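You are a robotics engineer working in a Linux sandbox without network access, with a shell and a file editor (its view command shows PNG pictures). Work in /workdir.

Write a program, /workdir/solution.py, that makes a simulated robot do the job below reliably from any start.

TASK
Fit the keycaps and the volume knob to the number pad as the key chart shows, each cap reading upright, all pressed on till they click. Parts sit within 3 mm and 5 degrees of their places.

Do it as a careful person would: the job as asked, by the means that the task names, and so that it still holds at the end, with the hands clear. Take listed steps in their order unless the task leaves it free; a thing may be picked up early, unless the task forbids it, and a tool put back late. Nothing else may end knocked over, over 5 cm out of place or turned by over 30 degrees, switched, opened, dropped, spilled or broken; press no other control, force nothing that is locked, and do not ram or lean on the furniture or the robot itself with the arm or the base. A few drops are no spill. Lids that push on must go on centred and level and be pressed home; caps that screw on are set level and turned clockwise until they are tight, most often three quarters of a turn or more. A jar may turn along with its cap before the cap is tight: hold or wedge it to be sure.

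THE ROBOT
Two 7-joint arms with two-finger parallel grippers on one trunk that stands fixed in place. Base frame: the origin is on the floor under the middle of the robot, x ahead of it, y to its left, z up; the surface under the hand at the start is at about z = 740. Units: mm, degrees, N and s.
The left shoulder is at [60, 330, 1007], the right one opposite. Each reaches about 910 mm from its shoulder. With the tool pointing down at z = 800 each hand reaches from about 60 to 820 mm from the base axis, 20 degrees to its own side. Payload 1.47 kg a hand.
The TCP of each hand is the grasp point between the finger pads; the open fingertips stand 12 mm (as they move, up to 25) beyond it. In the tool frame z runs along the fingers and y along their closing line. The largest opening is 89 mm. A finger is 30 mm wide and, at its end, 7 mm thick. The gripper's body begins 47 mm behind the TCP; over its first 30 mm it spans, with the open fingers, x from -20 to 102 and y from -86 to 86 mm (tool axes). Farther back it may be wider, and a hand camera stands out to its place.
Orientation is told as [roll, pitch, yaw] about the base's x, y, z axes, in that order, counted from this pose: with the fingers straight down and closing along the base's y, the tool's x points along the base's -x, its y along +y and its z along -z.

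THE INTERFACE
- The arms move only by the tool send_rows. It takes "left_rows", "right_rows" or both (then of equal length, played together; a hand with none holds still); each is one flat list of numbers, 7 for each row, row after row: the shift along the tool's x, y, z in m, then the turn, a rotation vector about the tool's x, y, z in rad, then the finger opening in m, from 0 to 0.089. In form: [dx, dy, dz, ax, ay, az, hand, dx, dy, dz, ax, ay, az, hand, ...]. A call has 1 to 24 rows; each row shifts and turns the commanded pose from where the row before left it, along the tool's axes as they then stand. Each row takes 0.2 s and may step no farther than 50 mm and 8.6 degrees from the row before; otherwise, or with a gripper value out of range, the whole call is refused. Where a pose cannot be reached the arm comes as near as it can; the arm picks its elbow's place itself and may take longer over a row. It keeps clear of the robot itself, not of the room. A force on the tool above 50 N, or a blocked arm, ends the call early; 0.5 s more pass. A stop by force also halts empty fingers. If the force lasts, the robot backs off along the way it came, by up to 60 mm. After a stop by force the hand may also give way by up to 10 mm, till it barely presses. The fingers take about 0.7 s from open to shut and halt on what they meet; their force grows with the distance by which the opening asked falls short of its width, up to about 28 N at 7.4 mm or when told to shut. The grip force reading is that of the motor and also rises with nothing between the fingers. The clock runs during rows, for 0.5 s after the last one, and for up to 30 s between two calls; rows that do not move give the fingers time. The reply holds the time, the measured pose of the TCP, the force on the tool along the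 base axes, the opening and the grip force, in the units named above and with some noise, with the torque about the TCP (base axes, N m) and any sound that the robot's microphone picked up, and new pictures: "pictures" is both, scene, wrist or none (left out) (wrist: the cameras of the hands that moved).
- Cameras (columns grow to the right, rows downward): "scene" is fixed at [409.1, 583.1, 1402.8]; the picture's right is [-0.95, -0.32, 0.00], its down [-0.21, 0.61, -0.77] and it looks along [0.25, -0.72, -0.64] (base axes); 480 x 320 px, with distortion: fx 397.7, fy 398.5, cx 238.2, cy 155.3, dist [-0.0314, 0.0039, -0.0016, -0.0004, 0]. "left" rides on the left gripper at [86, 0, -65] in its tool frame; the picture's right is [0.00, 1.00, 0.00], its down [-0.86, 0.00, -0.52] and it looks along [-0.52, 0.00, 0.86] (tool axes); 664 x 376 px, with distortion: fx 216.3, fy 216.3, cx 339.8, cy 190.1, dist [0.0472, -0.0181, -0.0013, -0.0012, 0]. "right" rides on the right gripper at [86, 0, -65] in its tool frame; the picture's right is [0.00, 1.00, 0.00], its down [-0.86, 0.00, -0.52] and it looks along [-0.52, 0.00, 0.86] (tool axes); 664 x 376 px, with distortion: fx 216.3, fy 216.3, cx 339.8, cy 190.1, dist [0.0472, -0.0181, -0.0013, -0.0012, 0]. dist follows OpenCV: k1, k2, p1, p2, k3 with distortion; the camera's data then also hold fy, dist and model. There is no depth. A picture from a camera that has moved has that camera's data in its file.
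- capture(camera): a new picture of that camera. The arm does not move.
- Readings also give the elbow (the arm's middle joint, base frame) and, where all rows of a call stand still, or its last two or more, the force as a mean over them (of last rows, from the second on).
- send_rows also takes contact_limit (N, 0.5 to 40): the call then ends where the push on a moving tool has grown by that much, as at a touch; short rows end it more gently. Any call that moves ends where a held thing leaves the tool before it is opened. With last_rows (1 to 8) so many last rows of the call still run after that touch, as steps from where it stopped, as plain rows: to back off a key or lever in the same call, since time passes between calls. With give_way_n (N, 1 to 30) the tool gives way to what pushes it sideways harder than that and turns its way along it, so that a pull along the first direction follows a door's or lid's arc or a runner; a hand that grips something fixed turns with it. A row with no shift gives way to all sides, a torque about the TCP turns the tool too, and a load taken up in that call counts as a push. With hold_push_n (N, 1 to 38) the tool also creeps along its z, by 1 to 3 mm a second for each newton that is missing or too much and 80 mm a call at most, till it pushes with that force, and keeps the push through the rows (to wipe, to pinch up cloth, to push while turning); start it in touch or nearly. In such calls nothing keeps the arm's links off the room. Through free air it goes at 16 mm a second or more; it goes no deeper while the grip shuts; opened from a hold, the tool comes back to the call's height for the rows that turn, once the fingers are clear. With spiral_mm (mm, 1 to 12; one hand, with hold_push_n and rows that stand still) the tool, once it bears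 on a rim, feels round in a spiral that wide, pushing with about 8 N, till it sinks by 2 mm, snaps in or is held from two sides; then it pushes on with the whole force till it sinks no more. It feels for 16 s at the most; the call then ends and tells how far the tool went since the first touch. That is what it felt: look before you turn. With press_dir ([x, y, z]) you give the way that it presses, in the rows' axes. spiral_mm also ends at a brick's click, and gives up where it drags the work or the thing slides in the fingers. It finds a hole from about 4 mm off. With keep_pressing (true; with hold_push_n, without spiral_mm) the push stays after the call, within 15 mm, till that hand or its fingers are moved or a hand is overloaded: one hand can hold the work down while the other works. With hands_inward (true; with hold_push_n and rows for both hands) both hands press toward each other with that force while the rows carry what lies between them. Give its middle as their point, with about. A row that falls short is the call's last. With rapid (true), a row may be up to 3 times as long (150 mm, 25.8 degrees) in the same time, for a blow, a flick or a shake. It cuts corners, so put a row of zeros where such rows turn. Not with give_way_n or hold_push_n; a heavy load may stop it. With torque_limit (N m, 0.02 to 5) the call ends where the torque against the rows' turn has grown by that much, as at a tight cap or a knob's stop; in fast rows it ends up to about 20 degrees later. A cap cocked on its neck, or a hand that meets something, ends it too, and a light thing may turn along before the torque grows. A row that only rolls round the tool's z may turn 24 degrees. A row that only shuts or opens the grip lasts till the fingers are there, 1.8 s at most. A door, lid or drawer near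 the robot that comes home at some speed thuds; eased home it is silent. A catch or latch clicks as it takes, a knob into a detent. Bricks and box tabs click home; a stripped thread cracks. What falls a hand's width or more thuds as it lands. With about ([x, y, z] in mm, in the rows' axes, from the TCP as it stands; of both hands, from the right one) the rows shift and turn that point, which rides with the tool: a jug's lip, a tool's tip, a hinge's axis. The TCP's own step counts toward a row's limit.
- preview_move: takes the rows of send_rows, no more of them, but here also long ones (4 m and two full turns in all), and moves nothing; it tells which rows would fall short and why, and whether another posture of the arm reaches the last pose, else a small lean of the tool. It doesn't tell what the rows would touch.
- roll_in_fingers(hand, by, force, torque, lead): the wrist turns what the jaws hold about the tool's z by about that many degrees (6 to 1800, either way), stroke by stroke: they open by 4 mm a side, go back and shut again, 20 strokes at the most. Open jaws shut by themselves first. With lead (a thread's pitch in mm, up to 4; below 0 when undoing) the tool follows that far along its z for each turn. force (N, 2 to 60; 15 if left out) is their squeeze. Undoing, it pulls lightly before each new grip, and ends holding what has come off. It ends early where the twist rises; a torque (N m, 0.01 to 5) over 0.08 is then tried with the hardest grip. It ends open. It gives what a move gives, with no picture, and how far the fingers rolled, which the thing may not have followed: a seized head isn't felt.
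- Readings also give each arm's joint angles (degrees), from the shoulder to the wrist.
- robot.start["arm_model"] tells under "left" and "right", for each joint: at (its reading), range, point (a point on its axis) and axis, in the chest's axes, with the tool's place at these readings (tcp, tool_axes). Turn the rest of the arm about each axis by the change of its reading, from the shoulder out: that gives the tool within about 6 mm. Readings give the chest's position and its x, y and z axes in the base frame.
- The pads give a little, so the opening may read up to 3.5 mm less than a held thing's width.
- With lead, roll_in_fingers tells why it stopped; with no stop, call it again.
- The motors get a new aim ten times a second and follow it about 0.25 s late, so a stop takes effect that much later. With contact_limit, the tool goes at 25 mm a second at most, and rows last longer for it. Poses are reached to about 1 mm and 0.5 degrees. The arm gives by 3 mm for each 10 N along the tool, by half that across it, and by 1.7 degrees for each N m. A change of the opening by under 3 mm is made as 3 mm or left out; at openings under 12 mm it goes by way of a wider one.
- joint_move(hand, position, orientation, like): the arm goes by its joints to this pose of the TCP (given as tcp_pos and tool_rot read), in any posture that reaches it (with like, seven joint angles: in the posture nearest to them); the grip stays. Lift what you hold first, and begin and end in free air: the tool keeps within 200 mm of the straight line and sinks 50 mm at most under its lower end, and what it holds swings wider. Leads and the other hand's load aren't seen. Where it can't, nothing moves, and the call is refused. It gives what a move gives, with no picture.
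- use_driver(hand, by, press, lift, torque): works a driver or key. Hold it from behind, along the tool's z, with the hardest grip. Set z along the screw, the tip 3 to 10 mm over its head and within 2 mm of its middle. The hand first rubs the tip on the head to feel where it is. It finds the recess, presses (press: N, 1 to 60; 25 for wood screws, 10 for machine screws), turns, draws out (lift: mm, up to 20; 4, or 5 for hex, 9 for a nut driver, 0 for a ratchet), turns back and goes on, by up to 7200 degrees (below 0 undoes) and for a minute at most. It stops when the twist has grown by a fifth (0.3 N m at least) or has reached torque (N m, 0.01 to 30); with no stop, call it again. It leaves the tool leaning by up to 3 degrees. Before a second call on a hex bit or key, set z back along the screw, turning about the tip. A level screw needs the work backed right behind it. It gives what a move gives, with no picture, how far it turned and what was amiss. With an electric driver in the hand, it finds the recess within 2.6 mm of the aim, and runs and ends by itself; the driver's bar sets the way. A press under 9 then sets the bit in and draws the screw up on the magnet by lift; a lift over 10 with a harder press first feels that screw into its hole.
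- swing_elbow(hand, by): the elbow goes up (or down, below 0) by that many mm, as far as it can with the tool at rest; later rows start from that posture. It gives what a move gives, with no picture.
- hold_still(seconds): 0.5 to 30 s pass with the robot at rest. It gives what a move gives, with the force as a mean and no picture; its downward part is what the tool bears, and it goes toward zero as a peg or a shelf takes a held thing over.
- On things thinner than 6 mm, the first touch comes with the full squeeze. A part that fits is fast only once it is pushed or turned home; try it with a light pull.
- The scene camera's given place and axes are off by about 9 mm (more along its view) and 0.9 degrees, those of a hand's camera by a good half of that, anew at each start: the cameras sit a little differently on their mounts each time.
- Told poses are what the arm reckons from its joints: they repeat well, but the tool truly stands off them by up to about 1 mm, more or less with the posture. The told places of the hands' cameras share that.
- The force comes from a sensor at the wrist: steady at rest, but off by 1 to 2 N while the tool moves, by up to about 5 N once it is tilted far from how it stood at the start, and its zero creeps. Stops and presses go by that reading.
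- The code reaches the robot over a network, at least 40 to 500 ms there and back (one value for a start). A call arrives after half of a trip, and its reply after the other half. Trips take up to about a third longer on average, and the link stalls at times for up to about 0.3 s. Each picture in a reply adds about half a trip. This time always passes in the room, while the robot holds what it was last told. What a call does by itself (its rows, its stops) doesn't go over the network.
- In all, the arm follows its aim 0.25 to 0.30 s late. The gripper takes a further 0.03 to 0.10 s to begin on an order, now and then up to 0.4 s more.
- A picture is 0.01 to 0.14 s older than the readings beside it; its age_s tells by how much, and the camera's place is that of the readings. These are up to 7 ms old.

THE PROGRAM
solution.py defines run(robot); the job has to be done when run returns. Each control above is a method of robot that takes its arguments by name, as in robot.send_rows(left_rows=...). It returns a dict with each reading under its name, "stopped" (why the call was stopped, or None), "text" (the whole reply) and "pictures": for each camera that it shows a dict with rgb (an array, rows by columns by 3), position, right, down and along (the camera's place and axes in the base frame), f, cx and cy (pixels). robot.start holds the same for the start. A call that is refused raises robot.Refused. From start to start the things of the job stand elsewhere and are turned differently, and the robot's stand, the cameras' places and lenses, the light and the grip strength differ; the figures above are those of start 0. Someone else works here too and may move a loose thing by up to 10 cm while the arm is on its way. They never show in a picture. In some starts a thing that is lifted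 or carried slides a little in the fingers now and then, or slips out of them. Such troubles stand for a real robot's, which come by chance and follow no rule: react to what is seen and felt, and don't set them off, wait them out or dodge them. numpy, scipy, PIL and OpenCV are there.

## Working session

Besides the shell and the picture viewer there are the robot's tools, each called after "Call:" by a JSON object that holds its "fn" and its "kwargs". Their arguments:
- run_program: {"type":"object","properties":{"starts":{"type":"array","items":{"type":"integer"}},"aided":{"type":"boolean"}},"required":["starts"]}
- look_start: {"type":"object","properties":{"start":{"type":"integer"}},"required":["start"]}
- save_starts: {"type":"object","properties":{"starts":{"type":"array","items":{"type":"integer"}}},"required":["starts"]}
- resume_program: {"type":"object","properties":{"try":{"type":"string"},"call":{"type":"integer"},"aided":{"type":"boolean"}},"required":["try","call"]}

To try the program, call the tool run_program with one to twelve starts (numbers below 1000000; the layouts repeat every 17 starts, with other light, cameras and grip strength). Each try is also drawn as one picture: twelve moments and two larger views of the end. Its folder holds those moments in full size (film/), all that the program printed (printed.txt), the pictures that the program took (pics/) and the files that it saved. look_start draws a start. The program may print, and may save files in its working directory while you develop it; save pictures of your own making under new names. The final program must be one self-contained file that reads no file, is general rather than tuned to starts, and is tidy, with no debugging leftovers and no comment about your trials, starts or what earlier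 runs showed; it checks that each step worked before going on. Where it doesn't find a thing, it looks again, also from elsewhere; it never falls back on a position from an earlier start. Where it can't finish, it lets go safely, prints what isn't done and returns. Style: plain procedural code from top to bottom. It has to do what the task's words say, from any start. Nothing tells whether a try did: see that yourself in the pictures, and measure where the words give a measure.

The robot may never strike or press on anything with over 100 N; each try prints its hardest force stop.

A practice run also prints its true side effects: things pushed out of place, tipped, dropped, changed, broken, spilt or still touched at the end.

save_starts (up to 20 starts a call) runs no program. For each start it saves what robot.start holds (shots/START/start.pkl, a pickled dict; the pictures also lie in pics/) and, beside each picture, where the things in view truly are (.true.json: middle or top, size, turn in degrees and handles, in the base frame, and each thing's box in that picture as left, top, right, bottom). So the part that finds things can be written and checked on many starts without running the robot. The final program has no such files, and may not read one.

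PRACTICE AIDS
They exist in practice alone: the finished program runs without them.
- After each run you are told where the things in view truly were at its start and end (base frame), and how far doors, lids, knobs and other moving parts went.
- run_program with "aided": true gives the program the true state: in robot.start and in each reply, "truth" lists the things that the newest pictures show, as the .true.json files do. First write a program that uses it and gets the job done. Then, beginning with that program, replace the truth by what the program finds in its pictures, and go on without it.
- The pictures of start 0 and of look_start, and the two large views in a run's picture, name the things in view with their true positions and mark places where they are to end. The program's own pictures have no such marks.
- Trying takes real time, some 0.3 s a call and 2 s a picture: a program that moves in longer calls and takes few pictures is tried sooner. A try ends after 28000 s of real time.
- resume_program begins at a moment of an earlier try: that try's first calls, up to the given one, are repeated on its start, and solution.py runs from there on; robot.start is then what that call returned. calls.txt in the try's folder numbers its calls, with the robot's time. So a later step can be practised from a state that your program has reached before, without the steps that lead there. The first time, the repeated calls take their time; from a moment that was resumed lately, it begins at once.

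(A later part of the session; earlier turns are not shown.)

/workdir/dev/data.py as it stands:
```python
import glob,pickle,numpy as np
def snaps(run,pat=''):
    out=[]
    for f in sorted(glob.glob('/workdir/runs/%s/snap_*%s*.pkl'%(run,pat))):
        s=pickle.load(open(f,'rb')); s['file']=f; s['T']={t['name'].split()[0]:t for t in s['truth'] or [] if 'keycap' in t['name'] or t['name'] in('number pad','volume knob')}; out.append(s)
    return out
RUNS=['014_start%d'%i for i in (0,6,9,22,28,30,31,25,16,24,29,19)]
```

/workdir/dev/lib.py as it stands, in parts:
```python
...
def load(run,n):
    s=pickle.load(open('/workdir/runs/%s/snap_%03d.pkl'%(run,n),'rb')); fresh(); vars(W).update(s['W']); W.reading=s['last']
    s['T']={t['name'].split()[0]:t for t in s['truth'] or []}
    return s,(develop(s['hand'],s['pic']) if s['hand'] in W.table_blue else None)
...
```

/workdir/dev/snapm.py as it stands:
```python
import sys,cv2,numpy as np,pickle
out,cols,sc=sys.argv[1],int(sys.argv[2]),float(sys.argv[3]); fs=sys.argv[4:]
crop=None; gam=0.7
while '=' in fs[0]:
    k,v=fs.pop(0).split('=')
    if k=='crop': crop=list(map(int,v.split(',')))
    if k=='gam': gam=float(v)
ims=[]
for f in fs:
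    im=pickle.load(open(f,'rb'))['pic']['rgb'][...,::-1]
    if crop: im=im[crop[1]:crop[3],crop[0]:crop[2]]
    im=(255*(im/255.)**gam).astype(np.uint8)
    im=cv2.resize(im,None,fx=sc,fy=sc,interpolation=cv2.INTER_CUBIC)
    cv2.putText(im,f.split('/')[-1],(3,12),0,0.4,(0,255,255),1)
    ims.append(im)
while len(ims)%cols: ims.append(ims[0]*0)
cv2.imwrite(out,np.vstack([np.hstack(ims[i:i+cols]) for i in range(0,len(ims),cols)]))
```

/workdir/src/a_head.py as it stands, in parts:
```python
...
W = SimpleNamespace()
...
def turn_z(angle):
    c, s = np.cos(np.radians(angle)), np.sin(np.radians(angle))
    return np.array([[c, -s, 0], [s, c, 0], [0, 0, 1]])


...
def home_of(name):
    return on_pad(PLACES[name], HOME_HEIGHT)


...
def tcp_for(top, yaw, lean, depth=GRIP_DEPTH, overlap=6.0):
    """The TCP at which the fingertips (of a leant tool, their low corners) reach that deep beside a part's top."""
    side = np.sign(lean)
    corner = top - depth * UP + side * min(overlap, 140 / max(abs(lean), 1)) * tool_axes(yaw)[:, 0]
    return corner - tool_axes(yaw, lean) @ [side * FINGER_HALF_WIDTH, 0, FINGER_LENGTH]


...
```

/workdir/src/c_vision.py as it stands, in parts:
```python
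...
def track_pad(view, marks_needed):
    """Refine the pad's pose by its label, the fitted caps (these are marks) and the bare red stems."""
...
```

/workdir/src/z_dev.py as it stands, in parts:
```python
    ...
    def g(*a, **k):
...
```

```bash
cd /workdir && cat runs/015_start0/log.txt | sed -n 130,260p | cut -c1-200
```

```text
 156.8         TRUE 8 c[641.0, -35.0, 790.0] yaw83 tilt1 z[783.0, 796.0] off[-1.1 -0.4] dyaw0 pad[659.0, -25.0] 83
 156.8      =track_pad 0 -> True
 156.8         pad [658.7 -26.2  83. ]
 156.8      #89 r [640.6, -35.2, 802.7] [0.0, 0.0, 82.9] F [0.0, 0.1, 0.2] w 15.5 J [54, 54, -42, 76, 38, 64, 105]  
 159.0      #90 r [640.8, -34.7, 795.2] [0.0, 0.0, 82.9] F [0.1, 0.1, 0.2] w 15.5 J [54, 55, -42, 76, 38, 63, 105]  
 161.6      #91 r [640.8, -34.7, 795.3] [0.0, 0.0, 82.9] F [0.0, 0.3, 0.1] w 21.7 J [54, 55, -42, 76, 38, 63, 105]  
 163.2      #92 r [640.6, -35.2, 815.5] [0.0, -0.1, 82.9] F [0.3, 0.0, 0.1] w 21.7 J [54, 53, -42, 76, 37, 65, 105]  
 164.5  >press 8
 164.5    #94 r [653.9, 19.1, 832.9] [0.0, 0.0, 82.9] F [0.1, 0.1, 0.1] w 21.7 J [50, 60, -40, 57, 36, 73, 113]  
 166.5    #95 pic 020
 166.5    =track_pad 1 -> True
 166.5       pad [658.5 -26.4  83. ]
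 166.5    =read_again 8 [640.3 -35.2 768.9] 82.95 -> <name=8 top=[640.1 -34.8 768.9] yaw=78.84 rise=0.15 score=0.98>
 166.5       TRUE 8 c[641.0, -34.0, 766.0] yaw78 tilt0 z[760.0, 772.0] off[-0.1 -0.2] dyaw-5 pad[659.0, -25.0] 83
 166.5    #97 r [640.6, -35.4, 814.6] [0.0, 0.0, 82.9] F [0.3, 0.3, 0.2] w 0.0 J [55, 54, -43, 76, 37, 65, 105]  
 169.0    >push_down right [640.1 -34.8 793.9]
 169.0      #98 r [640.3, -34.9, 802.1] [0.0, 0.0, 82.9] F [0.1, 0.2, 0.3] w 0.0 J [55, 55, -42, 76, 38, 64, 105]  
 170.7      #99 r [640.2, -34.3, 795.1] [0.0, 0.0, 82.9] F [0.4, 0.2, 0.8] w 0.0 J [54, 55, -42, 76, 38, 63, 105] STOP stopped in row 10 (right hand): the force on the tool changed by as much as was a
 173.4      #100 r [640.1, -34.4, 795.0] [-0.2, -0.1, 82.9] F [0.9, 0.6, 3.1] w 0.0 J [55, 55, -42, 76, 38, 63, 105]  
 175.0      #101 r [640.1, -34.4, 794.8] [-0.4, -0.2, 82.9] F [-0.4, 0.1, 9.6] w 0.0 J [55, 55, -42, 77, 38, 62, 104]  
 176.8      #102 r [639.9, -34.6, 794.6] [-0.6, -0.5, 83.0] F [-0.6, 0.7, 15.6] w 0.0 J [55, 55, -42, 77, 38, 62, 104]  
 178.5      #103 r [639.8, -34.5, 794.4] [-1.0, -0.6, 83.0] F [-0.6, 0.0, 21.7] w 0.0 J [55, 54, -42, 78, 38, 61, 104]  
 180.3      #104 r [639.7, -34.9, 793.6] [-1.2, -0.8, 83.1] F [-1.2, 0.7, 26.9] w 0.0 J [55, 54, -42, 78, 39, 60, 104]  ['heard: snap']
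 182.1      #105 r [640.4, -34.7, 795.9] [0.0, 0.0, 82.9] F [0.2, 0.0, 0.2] w 0.0 J [54, 55, -42, 76, 38, 63, 105]  
 184.1    #106 r [640.2, -34.5, 815.3] [0.0, -0.1, 82.9] F [0.3, -0.2, 0.0] w 0.0 J [54, 53, -42, 76, 37, 65, 105]  
 185.3  >follow_lead
 185.3    #108 r [640.3, -83.0, 814.8] [0.0, 0.0, 82.9] F [-0.1, 0.2, 0.2] w 0.0 J [54, 50, -43, 83, 36, 62, 100]  
 187.3    #109 pic 021
 187.3    =read_part <centre=[ 633.5 -132.7] length=22.00 width=20.00 yaw=90.00> -> <name=9 top=[ 633.8 -132.4  750.1] yaw=-16.97 rise=2.05 score=0.97>
 187.3    =choose_grasp arr2368 -> <name=9 hand=right turn=90 yaw=73.03 lean=0 width=15.30 serves=True cost=0.55>
 187.3    >pick <name=9 hand=right turn=90 yaw=73.03 lean=0 width=15.30 serves=True cost=0.55> <name=9 top=[ 633.8 -132.4  750.1] yaw=-16.97 rise=2.05 score=0.97 height=12>
 187.3      #111 r [634.1, -132.2, 814.8] [0.0, -0.1, 73.2] F [0.2, 0.2, 0.2] w 23.9 J [55, 47, -47, 90, 38, 60, 104]  
 189.8      #112 pic 022
 189.8      =read_again 9 [ 633.8 -132.4  750.1] -16.97 -> <name=9 top=[ 633.6 -132.4  750.1] yaw=-16.33 rise=-0.10 score=0.95>
 189.8         TRUE 9 c[634.0, -132.0, 746.0] yaw-16 tilt0 z[740.0, 752.0] off[-120.2   -5.2] dyaw-99 pad[659.0, -25.0] 83
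 189.8      >close_on <name=9 hand=right turn=90 yaw=73.03 lean=0 width=15.30 serves=True cost=0.55> [ 633.6 -132.4  750.1]
 189.8        #113 r [633.6, -132.3, 793.4] [0.0, 0.0, 73.2] F [0.3, 0.1, 0.4] w 23.9 J [54, 49, -46, 91, 40, 58, 103]  
 191.4        #114 r [633.8, -132.4, 770.8] [0.0, -0.1, 73.2] F [0.1, 0.1, 0.2] w 23.9 J [53, 51, -44, 91, 41, 55, 102]  
 193.5        #115 r [633.7, -132.4, 770.8] [0.0, 0.0, 73.2] F [0.3, 0.2, 0.2] w 15.5 J [53, 51, -44, 91, 41, 55, 102]  
 195.1        #116 r [633.5, -132.5, 815.3] [0.0, 0.0, 73.3] F [0.2, 0.1, -0.2] w 15.5 J [54, 46, -46, 91, 38, 60, 104]  
 196.8    >put_on
 196.8      #118 r [642.8, -13.1, 815.1] [0.0, 0.0, 172.9] F [0.3, 0.4, 0.2] w 15.5 J [45, 51, -26, 72, 22, 62, 25]  
 202.0      #119 pic 023
 202.0           inhand 0.93 [642.3 -13.4 794.1] rise 0.3 yaw 82.7
 202.0           inhand 0.32 [639.6 -12.6 794.1] rise -13.5 yaw 100.8
 202.0           inhand 0.42 [645.4 -13.  794.1] rise 12.9 yaw 90.1
 202.0           inhand 0.00 [637.8 -12.5 794.1] rise 0.0 yaw 83.0
 202.0           inhand 0.40 [648.7 -13.5 794.1] rise 7.6 yaw 78.3
 202.0      =has_slid [642.8 -13.1 794.1] -> False
 202.0         TRUE 9 c[643.0, -12.0, 791.0] yaw83 tilt0 z[785.0, 797.0] off[-0.   0.5] dyaw0 pad[659.0, -25.0] 83
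 202.0      =track_pad 0 -> True
 202.0         pad [659.1 -26.7  82.7]
 202.0      #120 r [643.4, -13.2, 802.6] [0.0, 0.0, 172.9] F [0.2, 0.1, 0.3] w 15.5 J [45, 52, -25, 72, 22, 61, 24]  
 204.3      #121 r [643.6, -13.4, 794.3] [0.0, 0.0, 172.9] F [0.0, 0.3, 0.3] w 15.5 J [45, 52, -25, 72, 22, 60, 24]  
 206.8      #122 r [643.6, -13.4, 794.5] [0.0, 0.0, 172.9] F [0.3, 0.0, 0.3] w 21.7 J [45, 52, -25, 72, 22, 60, 24]  
 208.4      #123 r [644.0, -13.2, 814.6] [0.1, 0.0, 172.9] F [0.4, -0.1, 0.1] w 21.7 J [45, 51, -25, 71, 22, 63, 25]  
 209.7  >press 9
 209.7    #125 r [598.9, -12.8, 832.8] [0.0, 0.1, 172.9] F [0.0, -0.1, 0.6] w 21.7 J [52, 42, -28, 85, 22, 59, 25]  
 211.8    #126 pic 024
 211.8    =track_pad 1 -> True
 211.8       pad [658.6 -26.6  82.9]
 211.8    =read_again 9 [643.1 -13.6 768.9] 82.86 -> <name=9 top=[642.9 -13.6 768.9] yaw=83.66 rise=0.79 score=0.98>
 211.8       TRUE 9 c[644.0, -12.0, 766.0] yaw84 tilt0 z[760.0, 772.0] off[ 0.1 -0.5] dyaw1 pad[659.0, -25.0] 83
 211.8    #128 r [642.3, -13.2, 814.7] [0.0, 0.0, 172.9] F [0.4, 0.2, 0.4] w 0.0 J [45, 51, -26, 72, 23, 62, 24]  
 214.2    >push_down right [642.9 -13.6 793.9]
 214.2      #129 r [643.0, -13.4, 801.7] [0.1, 0.0, 172.9] F [0.1, 0.1, 0.2] w 0.0 J [45, 52, -26, 72, 23, 61, 24]  
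 216.0      #130 r [642.9, -13.5, 794.9] [0.1, 0.0, 172.9] F [0.3, 0.1, 0.6] w 0.0 J [45, 52, -26, 72, 23, 60, 24] STOP stopped in row 11 (right hand): the force on the tool changed by as much as was 
 218.9      #131 r [643.0, -13.4, 794.8] [0.0, 0.0, 172.9] F [-1.1, -0.7, 3.4] w 0.0 J [45, 52, -26, 72, 23, 60, 24]  
 220.5      #132 r [642.8, -13.7, 794.6] [-0.3, 0.4, 172.9] F [-0.7, 0.4, 9.0] w 0.0 J [45, 52, -26, 73, 23, 60, 24]  
 222.2      #133 r [642.6, -13.7, 794.5] [-0.5, 0.7, 172.9] F [-0.8, 0.1, 14.3] w 0.0 J [45, 52, -26, 74, 23, 59, 24]  
 224.0      #134 r [642.4, -13.7, 794.1] [-0.7, 1.0, 172.9] F [-0.4, 0.1, 19.9] w 0.0 J [46, 51, -26, 74, 23, 58, 24]  
 225.8      #135 r [641.9, -13.9, 793.4] [-0.9, 1.3, 172.9] F [0.2, 0.3, 24.1] w 0.0 J [46, 51, -26, 75, 23, 57, 24]  ['heard: snap']
 227.6      #136 r [642.7, -13.5, 795.6] [0.0, 0.0, 172.9] F [0.2, 0.2, 0.4] w 0.0 J [45, 52, -25, 72, 23, 60, 24]  
 229.7    #137 r [642.5, -12.8, 814.7] [0.0, 0.1, 172.9] F [0.3, 0.1, 0.1] w 0.0 J [45, 51, -26, 72, 22, 62, 25]  
 230.9  >follow_lead
 230.9    #139 r [543.1, 94.8, 814.6] [0.0, 0.1, 172.9] F [0.3, 0.2, 0.2] w 0.0 J [58, 46, -24, 80, 20, 59, 38]  
 233.5    #140 pic 025
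 233.5    =read_part <centre=[584.   94.5] length=26.00 width=24.00 yaw=180.00> -> <name=knob top=[584.9  94.2 753.1] yaw=0.00 score=0.91>
 233.5    =choose_grasp arr1872 -> <name=knob hand=right turn=90 yaw=180.00 lean=0 width=20 serves=True cost=0.07>
 233.5    >pick <name=knob hand=right turn=90 yaw=180.00 lean=0 width=20 serves=True cost=0.07> <name=knob top=[584.9  94.2 753.1] yaw=0.00 score=0.91 height=15>
 233.5      #142 r [585.1, 93.9, 817.9] [0.3, -0.2, 180.0] F [0.2, 0.2, 0.5] w 28.8 J [52, 53, -22, 66, 19, 65, 30]  
 236.0      #143 pic 026
 236.0      =read_again knob [584.9  94.2 753.1] 0.00 -> <name=knob top=[584.8  94.1 753.1] yaw=0.00 score=0.93>
 236.0         TRUE knob c[585.0, 96.0, 747.0] yaw93 tilt0 z[740.0, 755.0] off[78.1 38.2] dyaw10 pad[659.0, -25.0] 83
 236.0      >close_on <name=knob hand=right turn=90 yaw=180.00 lean=0 width=20 serves=True cost=0.07> [584.8  94.1 753.1]
 236.0        #144 r [584.8, 93.7, 795.9] [-0.3, -0.2, 180.0] F [0.5, -0.1, 0.7] w 28.8 J [53, 54, -23, 67, 22, 62, 29]  
 237.6        #145 r [585.1, 94.4, 773.6] [-0.3, -0.2, 180.0] F [0.2, 0.4, 0.3] w 28.8 J [52, 56, -22, 68, 22, 60, 28]  
 239.8        #146 r [585.1, 94.3, 773.7] [-0.3, -0.2, 180.0] F [0.2, 0.2, 0.4] w 20.1 J [53, 56, -22, 68, 22, 60, 28]  
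 241.5        #147 r [584.9, 94.3, 814.9] [-0.3, -0.2, 180.0] F [0.1, 0.2, -0.1] w 20.1 J [53, 53, -23, 67, 21, 64, 29]  
 243.3    >put_on
 243.3      #149 r [613.1, 12.1, 814.8] [-0.3, -0.1, 172.8] F [0.2, 0.3, 0.1] w 20.1 J [49, 47, -25, 77, 21, 60, 28]  
 245.5      #150 pic 027
 245.5      =has_slid [613.1  12.1 793.8] -> False
 245.5         TRUE knob c[614.0, 14.0, 788.0] yaw85 tilt0 z[781.0, 796.0] off[ 0.2 -0.6] dyaw2 pad[659.0, -25.0] 83
 245.5      =track_pad 0 -> True
 245.5         pad [658.6 -26.6  82.8]
 245.5      #151 r [612.7, 12.4, 802.0] [0.1, 0.1, 172.8] F [0.0, 0.3, 0.4] w 20.1 J [49, 49, -24, 77, 21, 59, 28]  
 247.7      #152 r [612.9, 12.5, 798.2] [0.2, 0.1, 172.8] F [0.2, 0.1, 0.3] w 20.1 J [49, 49, -24, 77, 21, 58, 28] STOP stopped in row 8 (right hand): the force on the tool changed by as much as was a
 250.1      #153 r [612.9, 12.5, 798.3] [0.2, 0.1, 172.8] F [0.2, 0.1, 0.3] w 25.7 J [49, 49, -24, 77, 21, 58, 28]  
 252.1      #154 r [613.3, 12.9, 815.9] [0.1, 0.1, 172.8] F [0.2, 0.1, 0.2] w 25.7 J [49, 48, -25, 77, 21, 60, 28]  
 253.2  >press knob
 253.2    #156 r [580.4, 3.5, 833.3] [0.2, 0.1, 172.8] F [0.0, 0.3, 0.2] w 25.7 J [53, 39, -26, 88, 19, 57, 29]  
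 255.2    #157 pic 028
 255.2    =track_pad 1 -> True
 255.2       pad [658.7 -26.6  82.9]
 255.2    =read_again knob [613.2  12.3 768.9] 82.92 -> <name=knob top=[612.6  12.9 768.9] yaw=82.92 score=0.94>
 255.2       TRUE knob c[613.0, 14.0, 765.0] yaw87 tilt0 z[757.0, 772.0] off[0.1 0.4] dyaw4 pad[659.0, -25.0] 83
 255.2    #159 r [612.7, 13.1, 814.7] [-0.2, -0.2, 172.8] F [-0.1, 0.2, 0.2] w 0.0 J [48, 47, -24, 77, 20, 60, 28]  
 257.6    >push_down right [612.6  12.9 793.9]
 257.6      #160 r [612.3, 13.0, 802.3] [-0.2, -0.2, 172.8] F [0.2, 0.3, 0.3] w 0.0 J [48, 48, -24, 77, 21, 59, 28]  
 259.4      #161 r [612.7, 12.9, 795.3] [-0.2, -0.2, 172.8] F [0.1, 0.1, 0.8] w 0.0 J [48, 49, -23, 77, 21, 58, 28] STOP stopped in row 11 (right hand): the force on the tool changed by as much as was
 262.2      #162 r [612.6, 12.8, 795.2] [-0.2, 0.0, 172.8] F [0.6, 0.4, 3.0] w 0.0 J [48, 49, -23, 78, 21, 58, 28]  
 263.8      #163 r [612.8, 12.9, 795.1] [-0.4, 0.2, 172.8] F [-0.6, -0.4, 9.6] w 0.0 J [48, 49, -23, 78, 21, 57, 28]  
 265.6      #164 r [612.4, 12.7, 794.0] [-0.4, 0.5, 172.8] F [0.3, 0.3, 13.8] w 0.0 J [48, 48, -23, 79, 21, 56, 28]  ['heard: snap']
 267.3      #165 r [612.0, 12.7, 795.4] [0.1, 0.1, 172.8] F [0.1, 0.0, 0.6] w 0.0 J [48, 49, -23, 78, 20, 58, 28]  
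 268.9    #166 r [612.4, 12.6, 814.8] [0.1, 0.1, 172.8] F [0.3, 0.1, -0.1] w 0.0 J [48, 47, -24, 77, 20, 60, 29]  
 270.1  >follow_lead
 270.1    #168 r [483.7, 42.4, 814.8] [0.1, 0.1, 172.8] F [0.0, -0.1, 0.2] w 0.0 J [63, 31, -24, 104, 16, 48, 38]  
 272.7    #169 pic 029
 272.7    =read_part <centre=[532.3  35.8] length=21.41 width=20.86 yaw=33.69> -> <name=4 top=[532.4  35.8 750.1] yaw=121.83 rise=1.01 score=0.98>
 272.7    =choose_grasp arr800 -> <name=4 hand=right turn=90 yaw=211.83 lean=0 width=15.30 serves=True cost=0.39>
 272.7    >pick <name=4 hand=right turn=90 yaw=211.83 lean=0 width=15.30 serves=True cost=0.39> <name=4 top=[532.4  35.8 750.1] yaw=121.83 rise=1.01 score=0.98 height=12>
 272.7      #171 r [532.1, 36.0, 814.9] [-0.3, -0.1, -148.4] F [0.1, 0.1, 0.0] w 23.9 J [52, 36, -17, 95, 13, 52, -2]  
 276.1      #172 pic 030
 276.1      =read_again 4 [532.4  35.8 750.1] 121.83 -> <name=4 top=[532.6  35.5 750.1] yaw=122.08 rise=0.45 score=0.97>
 276.1         TRUE 4 c[533.0, 37.0, 746.0] yaw122 tilt0 z[740.0, 752.0] off[ 79.2 137.6] dyaw39 pad[659.0, -25.0] 83
 276.1      >close_on <name=4 hand=right turn=90 yaw=211.83 lean=0 width=15.30 serves=True cost=0.39> [532.6  35.5 750.1]
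 276.1        #173 r [532.4, 35.5, 792.7] [0.2, -0.2, -147.9] F [0.2, 0.2, 0.2] w 23.9 J [52, 38, -17, 95, 13, 49, -2]  
 277.7        #174 r [532.6, 35.5, 771.0] [0.2, -0.2, -147.9] F [0.3, 0.2, 0.1] w 23.9 J [51, 40, -16, 96, 14, 47, -3]  
 279.9        #175 r [532.6, 35.6, 771.1] [0.2, -0.2, -147.9] F [0.1, 0.2, 0.2] w 15.2 J [51, 40, -16, 96, 14, 47, -3]  
 281.6        #176 r [532.2, 35.1, 815.2] [0.2, -0.2, -148.0] F [0.2, 0.1, -0.1] w 15.2 J [52, 35, -17, 95, 12, 52, -2]  
```

```bash
cd /workdir && for r in 015_start0 015_start21 015_start18; do echo $r; grep -A1 "=read_again" runs/$r/log.txt | grep -B1 "off\[ *-\?[0-3]\.[0-9]* *-\?[0-3]\." | grep -v "^--" | sed -e 's/.*-> //' | paste - - | sed -e 's/<name=//; s/top=\[[^]]*\]//; s/ *[0-9.]* *TRUE [^ ]* c\[[^]]*\]//' | cut -c1-170; done
```

```text
015_start0
8  yaw=78.84 rise=0.15 score=0.98>	 yaw78 tilt0 z[760.0, 772.0] off[-0.1 -0.2] dyaw-5 pad[659.0, -25.0] 83
9  yaw=83.66 rise=0.79 score=0.98>	 yaw84 tilt0 z[760.0, 772.0] off[ 0.1 -0.5] dyaw1 pad[659.0, -25.0] 83
knob  yaw=82.92 score=0.94>	 yaw87 tilt0 z[757.0, 772.0] off[0.1 0.4] dyaw4 pad[659.0, -25.0] 83
4  yaw=80.93 rise=0.33 score=0.98>	 yaw81 tilt0 z[760.0, 772.0] off[-0.6 -0.1] dyaw-2 pad[659.0, -25.0] 83
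1  yaw=83.07 rise=0.97 score=0.98>	 yaw83 tilt0 z[760.0, 772.0] off[-0.1  0.8] dyaw0 pad[659.0, -25.0] 83
+  yaw=82.41 rise=0.46 score=0.97>	 yaw83 tilt0 z[760.0, 772.0] off[-0.1 -0. ] dyaw0 pad[659.0, -25.0] 83
5  yaw=84.53 rise=-0.20 score=0.98>	 yaw84 tilt0 z[760.0, 772.0] off[-0.5  0.6] dyaw1 pad[659.0, -25.0] 83
7  yaw=83.96 rise=-0.11 score=0.98>	 yaw84 tilt0 z[760.0, 772.0] off[-0.3  0.1] dyaw1 pad[659.0, -25.0] 83
3  yaw=80.90 rise=0.36 score=0.98>	 yaw81 tilt0 z[760.0, 772.0] off[-0.6  0.1] dyaw-2 pad[659.0, -25.0] 83
Enter  yaw=82.22 rise=-0.19 score=0.99>	 yaw83 tilt0 z[760.0, 772.0] off[-0.1 -0.3] dyaw0 pad[659.0, -25.0] 83
-  yaw=83.10 rise=0.68 score=0.98>	 yaw83 tilt0 z[760.0, 772.0] off[-0.8  0. ] dyaw0 pad[659.0, -25.0] 83
0  yaw=83.05 rise=0.30 score=0.98>	 yaw83 tilt0 z[760.0, 772.0] off[-0.2 -0.1] dyaw0 pad[659.0, -25.0] 83
Del  yaw=81.41 rise=-0.55 score=0.99>	 yaw83 tilt0 z[760.0, 772.0] off[ 0.1 -0. ] dyaw0 pad[659.0, -25.0] 83
6  yaw=84.68 rise=-1.34 score=0.98>	 yaw85 tilt0 z[760.0, 772.0] off[-0.3  0.3] dyaw2 pad[659.0, -25.0] 83
2  yaw=79.43 rise=0.36 score=0.97>	 yaw80 tilt0 z[760.0, 772.0] off[-0.8  0.4] dyaw-3 pad[659.0, -25.0] 83
015_start21
Del  yaw=4.37 rise=-1.80 score=0.94>	 yaw3 tilt0 z[760.0, 772.0] off[-0.2 -0.1] dyaw-2 pad[421.0, 269.0] 5
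7  yaw=6.30 rise=2.88 score=0.98>	 yaw7 tilt0 z[760.0, 772.0] off[ 0.3 -0.1] dyaw2 pad[421.0, 269.0] 5
2  yaw=5.89 rise=0.69 score=0.98>	 yaw7 tilt0 z[760.0, 772.0] off[-0.4 -0.1] dyaw2 pad[421.0, 269.0] 5
4  yaw=1.42 rise=2.42 score=0.98>	 yaw2 tilt0 z[760.0, 772.0] off[-0.6 -0.1] dyaw-3 pad[421.0, 269.0] 5
knob  yaw=4.52 score=0.97>	 yaw137 tilt0 z[757.0, 772.0] off[0.5 0.3] dyaw132 pad[421.0, 269.0] 5
-  yaw=2.09 rise=2.47 score=0.96>	 yaw2 tilt0 z[760.0, 772.0] off[-0.4  0.2] dyaw-3 pad[421.0, 269.0] 5
Enter  yaw=5.56 rise=0.81 score=0.95>	 yaw4 tilt0 z[760.0, 772.0] off[-0.2 -0. ] dyaw-1 pad[421.0, 269.0] 5
8  yaw=2.68 rise=1.65 score=0.99>	 yaw2 tilt0 z[760.0, 772.0] off[-0.6  0.1] dyaw-3 pad[421.0, 269.0] 5
5  yaw=4.60 rise=-0.64 score=0.97>	 yaw4 tilt0 z[760.0, 772.0] off[-0.5 -0. ] dyaw-1 pad[421.0, 269.0] 5
9  yaw=7.25 rise=1.88 score=0.98>	 yaw8 tilt0 z[760.0, 772.0] off[0.5 0.1] dyaw3 pad[421.0, 269.0] 5
3  yaw=-0.88 rise=1.41 score=0.96>	 yaw-1 tilt0 z[760.0, 772.0] off[-0.3 -0. ] dyaw-6 pad[421.0, 269.0] 5
6  yaw=4.53 rise=0.58 score=0.97>	 yaw4 tilt0 z[760.0, 772.0] off[-0.4  0.1] dyaw-1 pad[421.0, 269.0] 5
0  yaw=4.90 rise=0.38 score=0.98>	 yaw4 tilt0 z[760.0, 772.0] off[-0.4 -0.2] dyaw-1 pad[421.0, 269.0] 5
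+  yaw=4.32 rise=2.24 score=0.98>	 yaw6 tilt0 z[760.0, 772.0] off[-0.3  0.1] dyaw1 pad[421.0, 269.0] 5
1  yaw=5.26 rise=-0.02 score=0.97>	 yaw7 tilt0 z[760.0, 772.0] off[-0.5 -0.2] dyaw2 pad[421.0, 269.0] 5
015_start18
7  yaw=37.73 rise=0.10 score=0.99>	 yaw38 tilt0 z[760.0, 772.0] off[-0.1  0.2] dyaw-5 pad[716.0, 48.0] 43
-  yaw=41.52 rise=2.14 score=0.98>	 yaw43 tilt22 z[758.0, 777.0] off[ 1.1 -1. ] dyaw0 pad[716.0, 48.0] 43
+  yaw=41.56 rise=1.25 score=0.99>	 yaw42 tilt0 z[760.0, 772.0] off[-0.3  0.5] dyaw-1 pad[716.0, 48.0] 43
2  yaw=41.93 rise=0.42 score=0.99>	 yaw43 tilt0 z[760.0, 772.0] off[-0.1  0.4] dyaw0 pad[716.0, 48.0] 43
Enter  yaw=43.35 rise=0.91 score=0.99>	 yaw43 tilt0 z[760.0, 772.0] off[0.2 0.2] dyaw0 pad[716.0, 48.0] 43
4  yaw=36.33 rise=0.80 score=0.99>	 yaw37 tilt0 z[760.0, 772.0] off[-0.1  0.3] dyaw-6 pad[716.0, 48.0] 43
3  yaw=42.74 rise=0.90 score=0.99>	 yaw43 tilt0 z[760.0, 772.0] off[-0.2  0.5] dyaw0 pad[716.0, 48.0] 43
5  yaw=41.74 rise=0.47 score=0.99>	 yaw41 tilt0 z[760.0, 772.0] off[-0.2  0.4] dyaw-2 pad[716.0, 48.0] 43
9  yaw=41.30 rise=1.13 score=0.99>	 yaw41 tilt0 z[760.0, 772.0] off[-0.3  0.4] dyaw-2 pad[716.0, 48.0] 43
Del  yaw=43.60 rise=0.65 score=0.99>	 yaw44 tilt0 z[760.0, 772.0] off[-0.8 -0.2] dyaw1 pad[716.0, 48.0] 43
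6  yaw=42.79 rise=0.41 score=0.99>	 yaw43 tilt0 z[760.0, 772.0] off[-0.2  0.4] dyaw0 pad[716.0, 48.0] 43
8  yaw=42.04 rise=0.12 score=0.99>	 yaw42 tilt0 z[760.0, 772.0] off[-0.2  0.3] dyaw-1 pad[716.0, 48.0] 43
knob  yaw=42.57 score=0.91>	 yaw-176 tilt0 z[757.0, 772.0] off[0.6 0.7] dyaw141 pad[716.0, 48.0] 43
0  yaw=42.61 rise=-0.62 score=0.98>	 yaw43 tilt0 z[760.0, 772.0] off[-0.3  0.1] dyaw0 pad[716.0, 48.0] 43
1  yaw=43.03 rise=-0.31 score=0.98>	 yaw43 tilt0 z[760.0, 772.0] off[-0.8  1.1] dyaw0 pad[716.0, 48.0] 43
```

```bash
cd /workdir && python dev/snapm.py v/a.png 2 1.6 crop=120,0,560,300 runs/015_start18/snap_023.pkl runs/015_start18/snap_024.pkl runs/015_start0/snap_028.pkl runs/015_start0/snap_070.pkl; grep -n "pic 02[2-5]" -A12 runs/015_start18/log.txt | cut -c1-220 | head -70
```

```text
161: 178.2      #107 pic 022
162- 178.2      =read_again - [553.2  26.9 751.2] -127.07 -> <name=- top=[553.1  26.4 751.2] yaw=-127.06 rise=1.71 score=0.97>
163- 178.2         TRUE - c[552.0, 28.0, 746.0] yaw-127 tilt0 z[740.0, 752.0] off[-166.6   80.2] dyaw-170 pad[716.0, 48.0] 43
164- 178.2      >close_on <name=- hand=left turn=180 yaw=52.93 lean=-12 width=15.30 serves=True cost=12.87> [553.1  26.4 751.2]
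165- 178.2        #108 l [551.1, 24.2, 795.9] [0.2, 11.8, 53.1] F [0.4, -0.1, -0.1] w 24.0 J [-16, 51, 55, 98, -35, 55, -78]  
166- 179.7        #109 l [551.5, 24.7, 773.7] [0.1, 11.7, 53.1] F [0.3, -0.1, -0.3] w 24.0 J [-15, 53, 53, 98, -36, 53, -78]  
167- 181.8        #110 l [551.5, 24.6, 773.9] [0.1, 11.7, 53.0] F [0.2, -0.1, -0.1] w 15.6 J [-15, 53, 53, 98, -36, 53, -78]  
168- 183.3        #111 l [551.5, 24.3, 817.9] [0.1, 11.8, 53.1] F [0.2, -0.2, -0.4] w 15.6 J [-17, 49, 56, 97, -33, 58, -78]  
169- 185.1    >put_on
170- 185.1      #113 l [701.7, 75.0, 818.0] [0.2, 12.2, -166.6] F [0.2, 0.2, 0.6] w 15.6 J [12, 47, 16, 78, -25, 49, 51]  
171- 190.8      #114 l [732.3, 84.8, 818.3] [0.2, 12.0, -137.7] F [0.2, 0.5, 0.1] w 15.6 J [19, 57, 8, 58, -20, 62, 74]  
172: 193.3      #115 pic 023
173- 193.3           inhand 0.65 [730.3  81.6 794.7] rise 4.7 yaw 26.5
174- 193.3           inhand 0.65 [730.3  81.6 794.7] rise 4.5 yaw 26.6
175- 193.3           inhand 0.83 [731.7  82.5 794.7] rise 1.5 yaw 40.3
176- 193.3           inhand 0.45 [728.4  80.7 794.7] rise 6.0 yaw 13.9
177- 193.3           inhand 0.68 [732.4  83.1 794.7] rise 3.5 yaw 44.9
178- 193.3      =has_slid [729.7  82.4 794.7] -> False
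179- 193.3         TRUE - c[730.0, 83.0, 790.0] yaw43 tilt0 z[784.0, 796.0] off[ 1.1 -1. ] dyaw0 pad[716.0, 48.0] 43
180- 193.3      =track_pad 0 -> True
181- 193.3         pad [717.1  47.6  42.2]
182- 193.3      #116 l [733.0, 85.1, 806.1] [0.2, 12.0, -137.7] F [0.1, 0.4, 0.0] w 15.6 J [19, 58, 8, 58, -20, 61, 74]  
183- 195.2      #117 l [733.3, 85.3, 798.3] [0.2, 12.0, -137.7] F [0.4, 0.3, -0.2] w 15.6 J [19, 58, 8, 58, -20, 60, 74]  
184- 197.7      #118 l [733.3, 85.3, 798.3] [0.2, 12.0, -137.7] F [0.3, 0.2, -0.2] w 21.1 J [19, 58, 8, 58, -20, 60, 74]  
--
188: 202.6    #122 pic 024
189- 202.6    =track_pad 1 -> True
190- 202.6       pad [717.3  47.6  42.4]
191- 202.6    =read_again - [730.2  82.4 770. ] 42.42 -> <name=- top=[732.6  83.8 770. ] yaw=41.52 rise=2.14 score=0.98>
192- 202.6       TRUE - c[730.0, 83.0, 767.0] yaw43 tilt22 z[758.0, 777.0] off[ 1.1 -1. ] dyaw0 pad[716.0, 48.0] 43
193- 202.6    !! RuntimeError('the - does not sit on its place') 
194- 202.6  #124 l [705.5, 59.5, 874.0] [-0.1, -0.1, -137.8] F [0.1, -0.2, 0.1] w 39.6 J [17, 57, 13, 47, -11, 77, 69]  
195: 204.9  #125 pic 025
196- 204.9  >follow_lead
197- 204.9    #127 l [728.3, 137.7, 816.2] [-0.2, -0.1, -137.8] F [0.1, -0.1, -0.1] w 39.2 J [10, 58, 12, 56, -11, 68, 63]  
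198- 207.6    #128 pic 026
199- 207.6  >follow_lead
200- 207.6    #130 l [678.5, 165.5, 815.5] [0.1, 0.2, -137.7] F [-0.2, -0.1, -0.2] w 39.6 J [4, 43, 15, 81, -12, 57, 64]  
201- 209.9    #131 pic 027
202- 209.9    =read_part <centre=[716.2 198.2] length=18.00 width=18.00 yaw=90.00> -> <name=+ top=[716.1 198.5 751.2] yaw=-7.62 rise=0.06 score=0.99>
203- 209.9    =choose_grasp arr868 -> <name=+ hand=left turn=90 yaw=82.38 lean=-12 width=15.30 serves=True cost=12.95>
204- 209.9    >pick <name=+ hand=left turn=90 yaw=82.38 lean=-12 width=15.30 serves=True cost=12.95> <name=+ top=[716.1 198.5 751.2] yaw=-7.62 rise=0.06 score=0.99 height=12>
205- 209.9      #133 l [713.1, 193.3, 818.6] [-0.1, 11.6, 88.9] F [0.0, -0.3, 0.2] w 24.4 J [-19, 56, 44, 73, -27, 61, -69]  
206- 216.3      #134 l [715.2, 195.2, 818.7] [0.0, 11.9, 82.6] F [0.2, -0.1, 0.2] w 24.4 J [-19, 58, 44, 70, -27, 64, -76]  
207- 217.8      #135 pic 028
```

View /workdir/v/a.png

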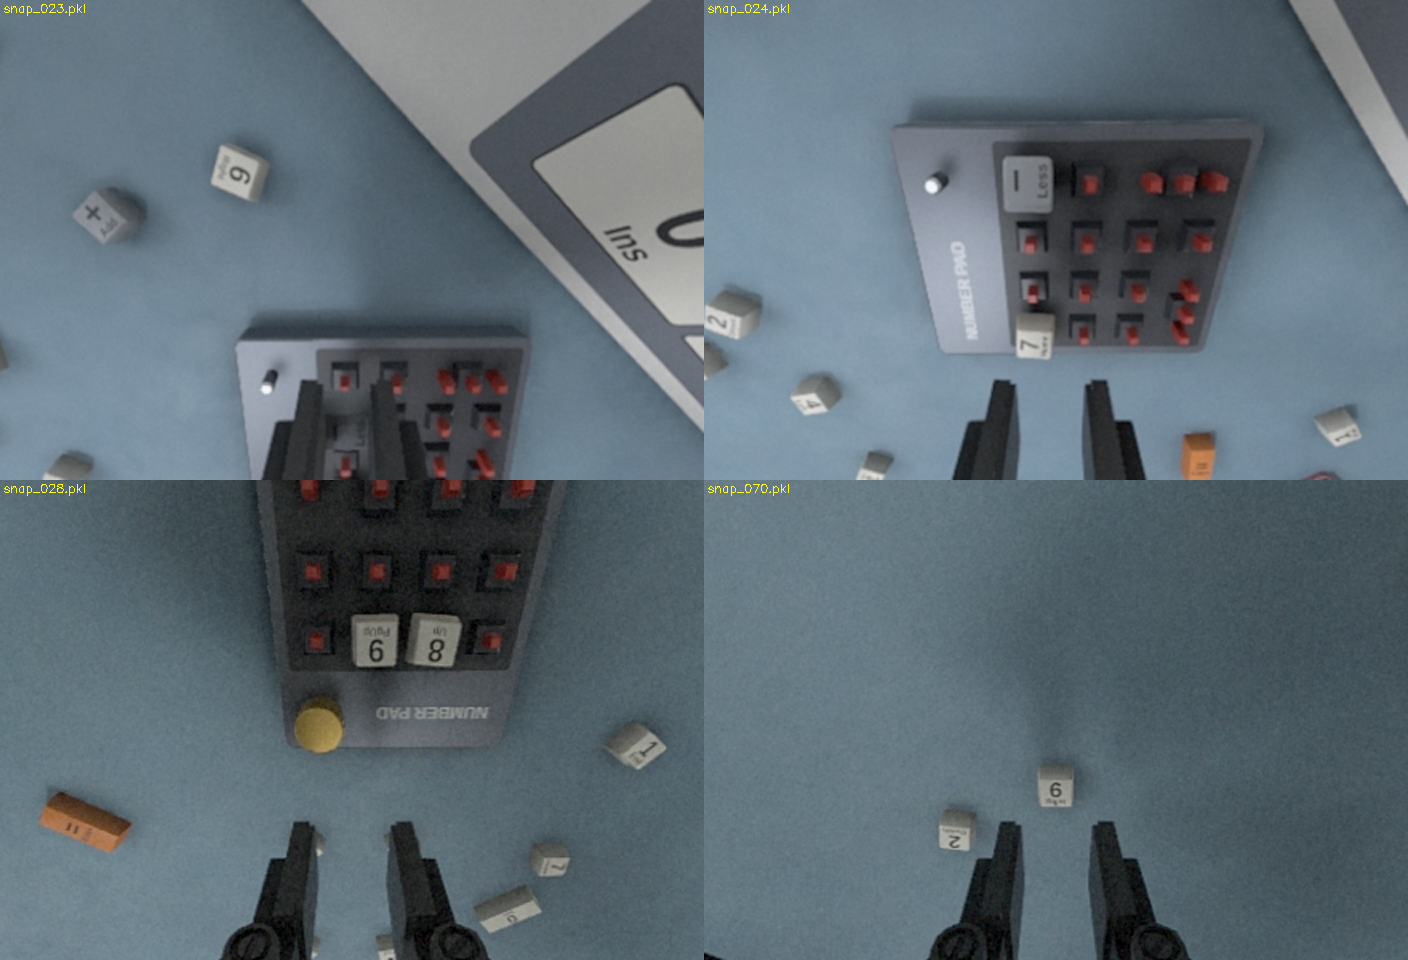

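```bash
cd /workdir && cat > dev/w1.py <<'EOF'
exec(open('/workdir/dev/lib.py').read())
def arr(s): return np.array(re.findall(r'-?[\d.]+',s),float)
for r in sys.argv[1:]:
    print(r); L=open('/workdir/runs/%s/log.txt'%r).read().split('\n')
    for i,l in enumerate(L):
        m=re.search(r'pic (\d+)',l)
        if m: n=int(m[1])
        if '=has_slid' in l and 'False' in l and 'True' in L[i+2]:
            s,v=load(r,n); g=W.held; track_pad(v,0); yaw=W.pad[2]+g.turn; t=tcp_for(home_of(g.name),yaw,g.lean); F=turn_z(-yaw)
            P=[arr(re.search(r'\[.*?\]',L[i+k])[0]) for k in (4,5)]
            out=[g.hand[0],g.name.ljust(5),g.lean,g.turn,'hover',F@(P[0]-t),'rel',F@(P[1]-t),'T' if 'STOP' in L[i+5] else ' ']
            for k in range(i+6,i+30):
                if '>push_down' in L[k]:
                    t=arr(L[k].split('[')[1]); out+=['touch %.1f'%(arr(re.search(r'\[.*?\]',L[k+2])[0])[2]-t[2]),L[k].split()[2][0]]; break
                if 'TRUE' in L[k]: out+=[re.search(r'dyaw\S*',L[k])[0]]
            print(*out)
EOF
python dev/w1.py 015_start0 015_start18 015_start21
```

```text
015_start0
r 8     0 0 hover [-0.2 -0.1 12.8] rel [ 0.4 -0.2  5.3]   dyaw-5 touch 1.2 r
r 9     0 90 hover [ 0.3 -0.4 12.7] rel [ 0.1 -0.2  4.4]   dyaw1 touch 1.0 r
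r knob  0 90 hover [ 0.4  0.1 12.1] rel [ 0.2 -0.1  8.3] T dyaw4 touch 1.4 r
r 4     0 90 hover [ 0.1  0.2 13. ] rel [-0.1 -0.2  4.6]   dyaw-2 touch 1.0 r
r 1     0 270 hover [-0.4 -0.1 12.7] rel [-0.3  0.   4.5]   dyaw0 touch 1.0 r
r +     0 0 hover [ 0.3  0.1 12.4] rel [0.3 0.3 3.9]   dyaw0 touch 0.8 r
r 5     0 270 hover [-0.3 -0.2 13. ] rel [-0.4 -0.2  5.2]   dyaw1 touch 0.6 r
r 7     0 180 hover [-0.1 -0.5 12.7] rel [-0.4 -0.1  5.1]   dyaw1 touch 0.8 r
r 3     0 90 hover [-0.2  0.2 13.1] rel [-0.1  0.2  4.7]   dyaw-2 touch 0.6 r
l Enter -12 90 hover [ 0.4 -0.1 12.9] rel [-0.1 -0.   4.6]   dyaw0 touch 0.9 l
l -     0 90 hover [-0.8 -0.3 12.7] rel [-0.4 -0.   4.8]   dyaw0 touch 0.9 l
r 0     0 180 hover [ 0.2  0.5 12.9] rel [ 0.1 -0.2  4.7]   dyaw0 touch 0.9 r
r Del   -12 180 hover [ 0.5 -0.5 12.7] rel [0.5 0.  4.2]   dyaw0 touch 0.8 r
r 6     0 270 hover [ 0.4  0.3 12.8] rel [0.2 0.3 4.6]   dyaw2 touch 0.6 r
r 2     0 180 hover [ 0.6  0.3 13.1] rel [0.4 0.3 5.2]   dyaw-3 touch 0.9 r
015_start18
l 7     0 0 hover [-0.5  0.1 13.2] rel [-0.4 -0.3  4.6]   dyaw-5 touch 1.1 l
l -     -12 180 hover [-0.5 -0.1 12.5] rel [-0.8 -0.1  4.7]   dyaw0
l +     -12 90 hover [ 0.1 -0.4 13.2] rel [-0.2  0.1  4.7]   dyaw-1 touch 0.8 l
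l 2     -12 90 hover [ 0.2  0.2 12.4] rel [0.2 0.2 4.1]   dyaw0 touch 1.1 l
r Enter -24 180 hover [ 0.4  0.2 12.2] rel [-0.1  0.   3.9]   dyaw0 touch 1.0 l
l 4     0 0 hover [-0.2  0.  13. ] rel [0.2 0.2 4.7]   dyaw-6 touch 0.9 l
l 3     12 270 hover [-0.2  0.6 12.6] rel [-0.6  0.2  4.9]   dyaw0 touch 1.0 l
l 5     -12 180 hover [-0.1 -0.7 13.2] rel [-0.2 -0.5  4.5]   dyaw-2 touch 1.0 l
l 9     0 270 hover [-0.2 -0.1 13. ] rel [0.4 0.2 5.2]   dyaw-2 touch 0.9 l
r Del   -18 180 hover [-0.2  0.  13.5] rel [0.1 0.  5.4]   dyaw1 touch 0.8 l
l 6     -12 90 hover [ 0.6  0.2 12.9] rel [ 0.4 -0.2  4.7]   dyaw0 touch 1.1 l
l 8     0 0 hover [ 0.3  0.4 13. ] rel [0.5 0.2 5.2]   dyaw-1 touch 1.0 l
l knob  0 0 hover [-0.4 -0.1 12.6] rel [-0.5 -0.1  9.6] T dyaw141 touch 1.5 l
r 0     -12 180 hover [ 0.5  0.1 12.5] rel [0.7 0.2 4.9]   dyaw0 touch 0.8 r
r 1     -12 180 hover [ 0.2 -0.3 12.7] rel [ 0.1 -0.1  4.2]   dyaw0 touch 0.8 r
015_start21
l Del   0 270 hover [-0.  -0.  12.5] rel [-0.4 -0.1  4.8]   dyaw-2 touch 0.7 l
l 7     0 270 hover [ 0.1 -0.1 12.9] rel [-0.1 -0.   5.1]   dyaw2 touch 0.9 l
l 2     0 0 hover [-0.1 -0.1 12.9] rel [ 0.6 -0.2  4.9]   dyaw2 touch 1.0 l
l 4     0 270 hover [-0.   0.1 12.5] rel [0.1 0.5 5.1]   dyaw-3 touch 0.7 l
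l knob  0 270 hover [ 0.2  0.2 13.1] rel [0.2 0.3 8.4] T dyaw132 touch 1.4 l
l -     0 0 hover [ 0.2  0.3 13.1] rel [0.2 0.2 5. ]   dyaw-3 touch 0.8 l
l Enter 0 270 hover [-0.   0.3 12.9] rel [-0.4 -0.4  5.1]   dyaw-1 touch 1.1 l
l 8     0 270 hover [ 0.1 -0.3 13.5] rel [-0.  -0.3  4.9]   dyaw-3 touch 0.9 l
l 5     0 180 hover [-0.5  0.2 12.9] rel [-0.2  0.4  4.2]   dyaw-1 touch 0.6 l
l 9     0 180 hover [ 0.3  0.  12.5] rel [-0.   0.1  4.8]   dyaw3 touch 1.0 l
l 3     0 0 hover [ 0.   0.5 13.4] rel [0.2 0.7 5.4]   dyaw-6 touch 1.1 l
l 6     0 0 hover [ 0.4 -0.3 13.2] rel [ 0.1 -0.1  4.3]   dyaw-1 touch 0.9 l
l 0     0 0 hover [ 0.4  0.2 13.2] rel [0.4 0.1 4.2]   dyaw-1 touch 0.9 l
l +     -24 90 hover [ 0.1  0.1 13. ] rel [ 1.2 -0.9  5.2]   dyaw1 touch 1.0 l
r 1     0 270 hover [ 0.1  0.3 13.4] rel [-0.3  0.6  4.9]   dyaw2 touch 0.8 l
```

```bash
cd /workdir && grep -n "!!" -B14 runs/015_start21/log.txt | grep -v inhand | cut -c1-210 | grep -B9 -A0 "left the tool\|slipped" | head -40; grep -c "has slid" runs/015_start*/log.txt
```

```text
381- 390.1      #253 pic 043
382- 390.1      =read_again - [690.7 153.9 751.7] 158.96 -> <name=- top=[691.3 154.2 751.7] yaw=157.16 rise=2.65 score=0.93>
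383- 390.1         TRUE - c[692.0, 154.0, 746.0] yaw158 tilt0 z[740.0, 752.0] off[ 226.9 -155.2] dyaw153 pad[421.0, 269.0] 5
384- 390.1      >close_on <name=- hand=left turn=90 yaw=248.96 lean=0 width=15.30 serves=True cost=0.90> [691.3 154.2 751.7]
385- 390.1        #254 l [691.4, 154.6, 795.2] [0.2, 0.1, -111.2] F [0.0, 0.2, 0.1] w 24.0 J [18, 47, -4, 77, 3, 56, 82]  
386- 391.6        #255 l [691.4, 154.6, 773.1] [0.2, 0.1, -111.2] F [0.0, 0.1, 0.2] w 24.0 J [18, 49, -4, 77, 4, 54, 82]  
387- 393.8        #256 l [691.5, 154.5, 773.6] [-0.2, 0.1, -111.2] F [-0.7, 0.4, 2.6] w 15.1 J [18, 50, -4, 76, 4, 55, 82]  
388- 395.3        #257 l [691.0, 154.5, 817.0] [-0.2, 0.1, -111.2] F [-0.1, 0.0, -0.1] w 15.1 J [18, 46, -4, 75, 3, 59, 83]  
389- 397.1    >put_on
390- 397.1      #259 l [631.9, 186.5, 816.8] [0.0, 0.3, -149.3] F [0.3, -0.3, 0.4] w 0.0 J [12, 32, 2, 98, -2, 50, 46] STOP stopped in row 9 (left hand): the held thing left the tool; the commanded pose is now 
391: 399.9      !! RuntimeError('the left hand was stopped: stopped in row 9 (left hand): the held thing left the tool; the commanded pose is now the measured one') 
runs/015_start0/log.txt:0
runs/015_start18/log.txt:4
runs/015_start21/log.txt:4
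```

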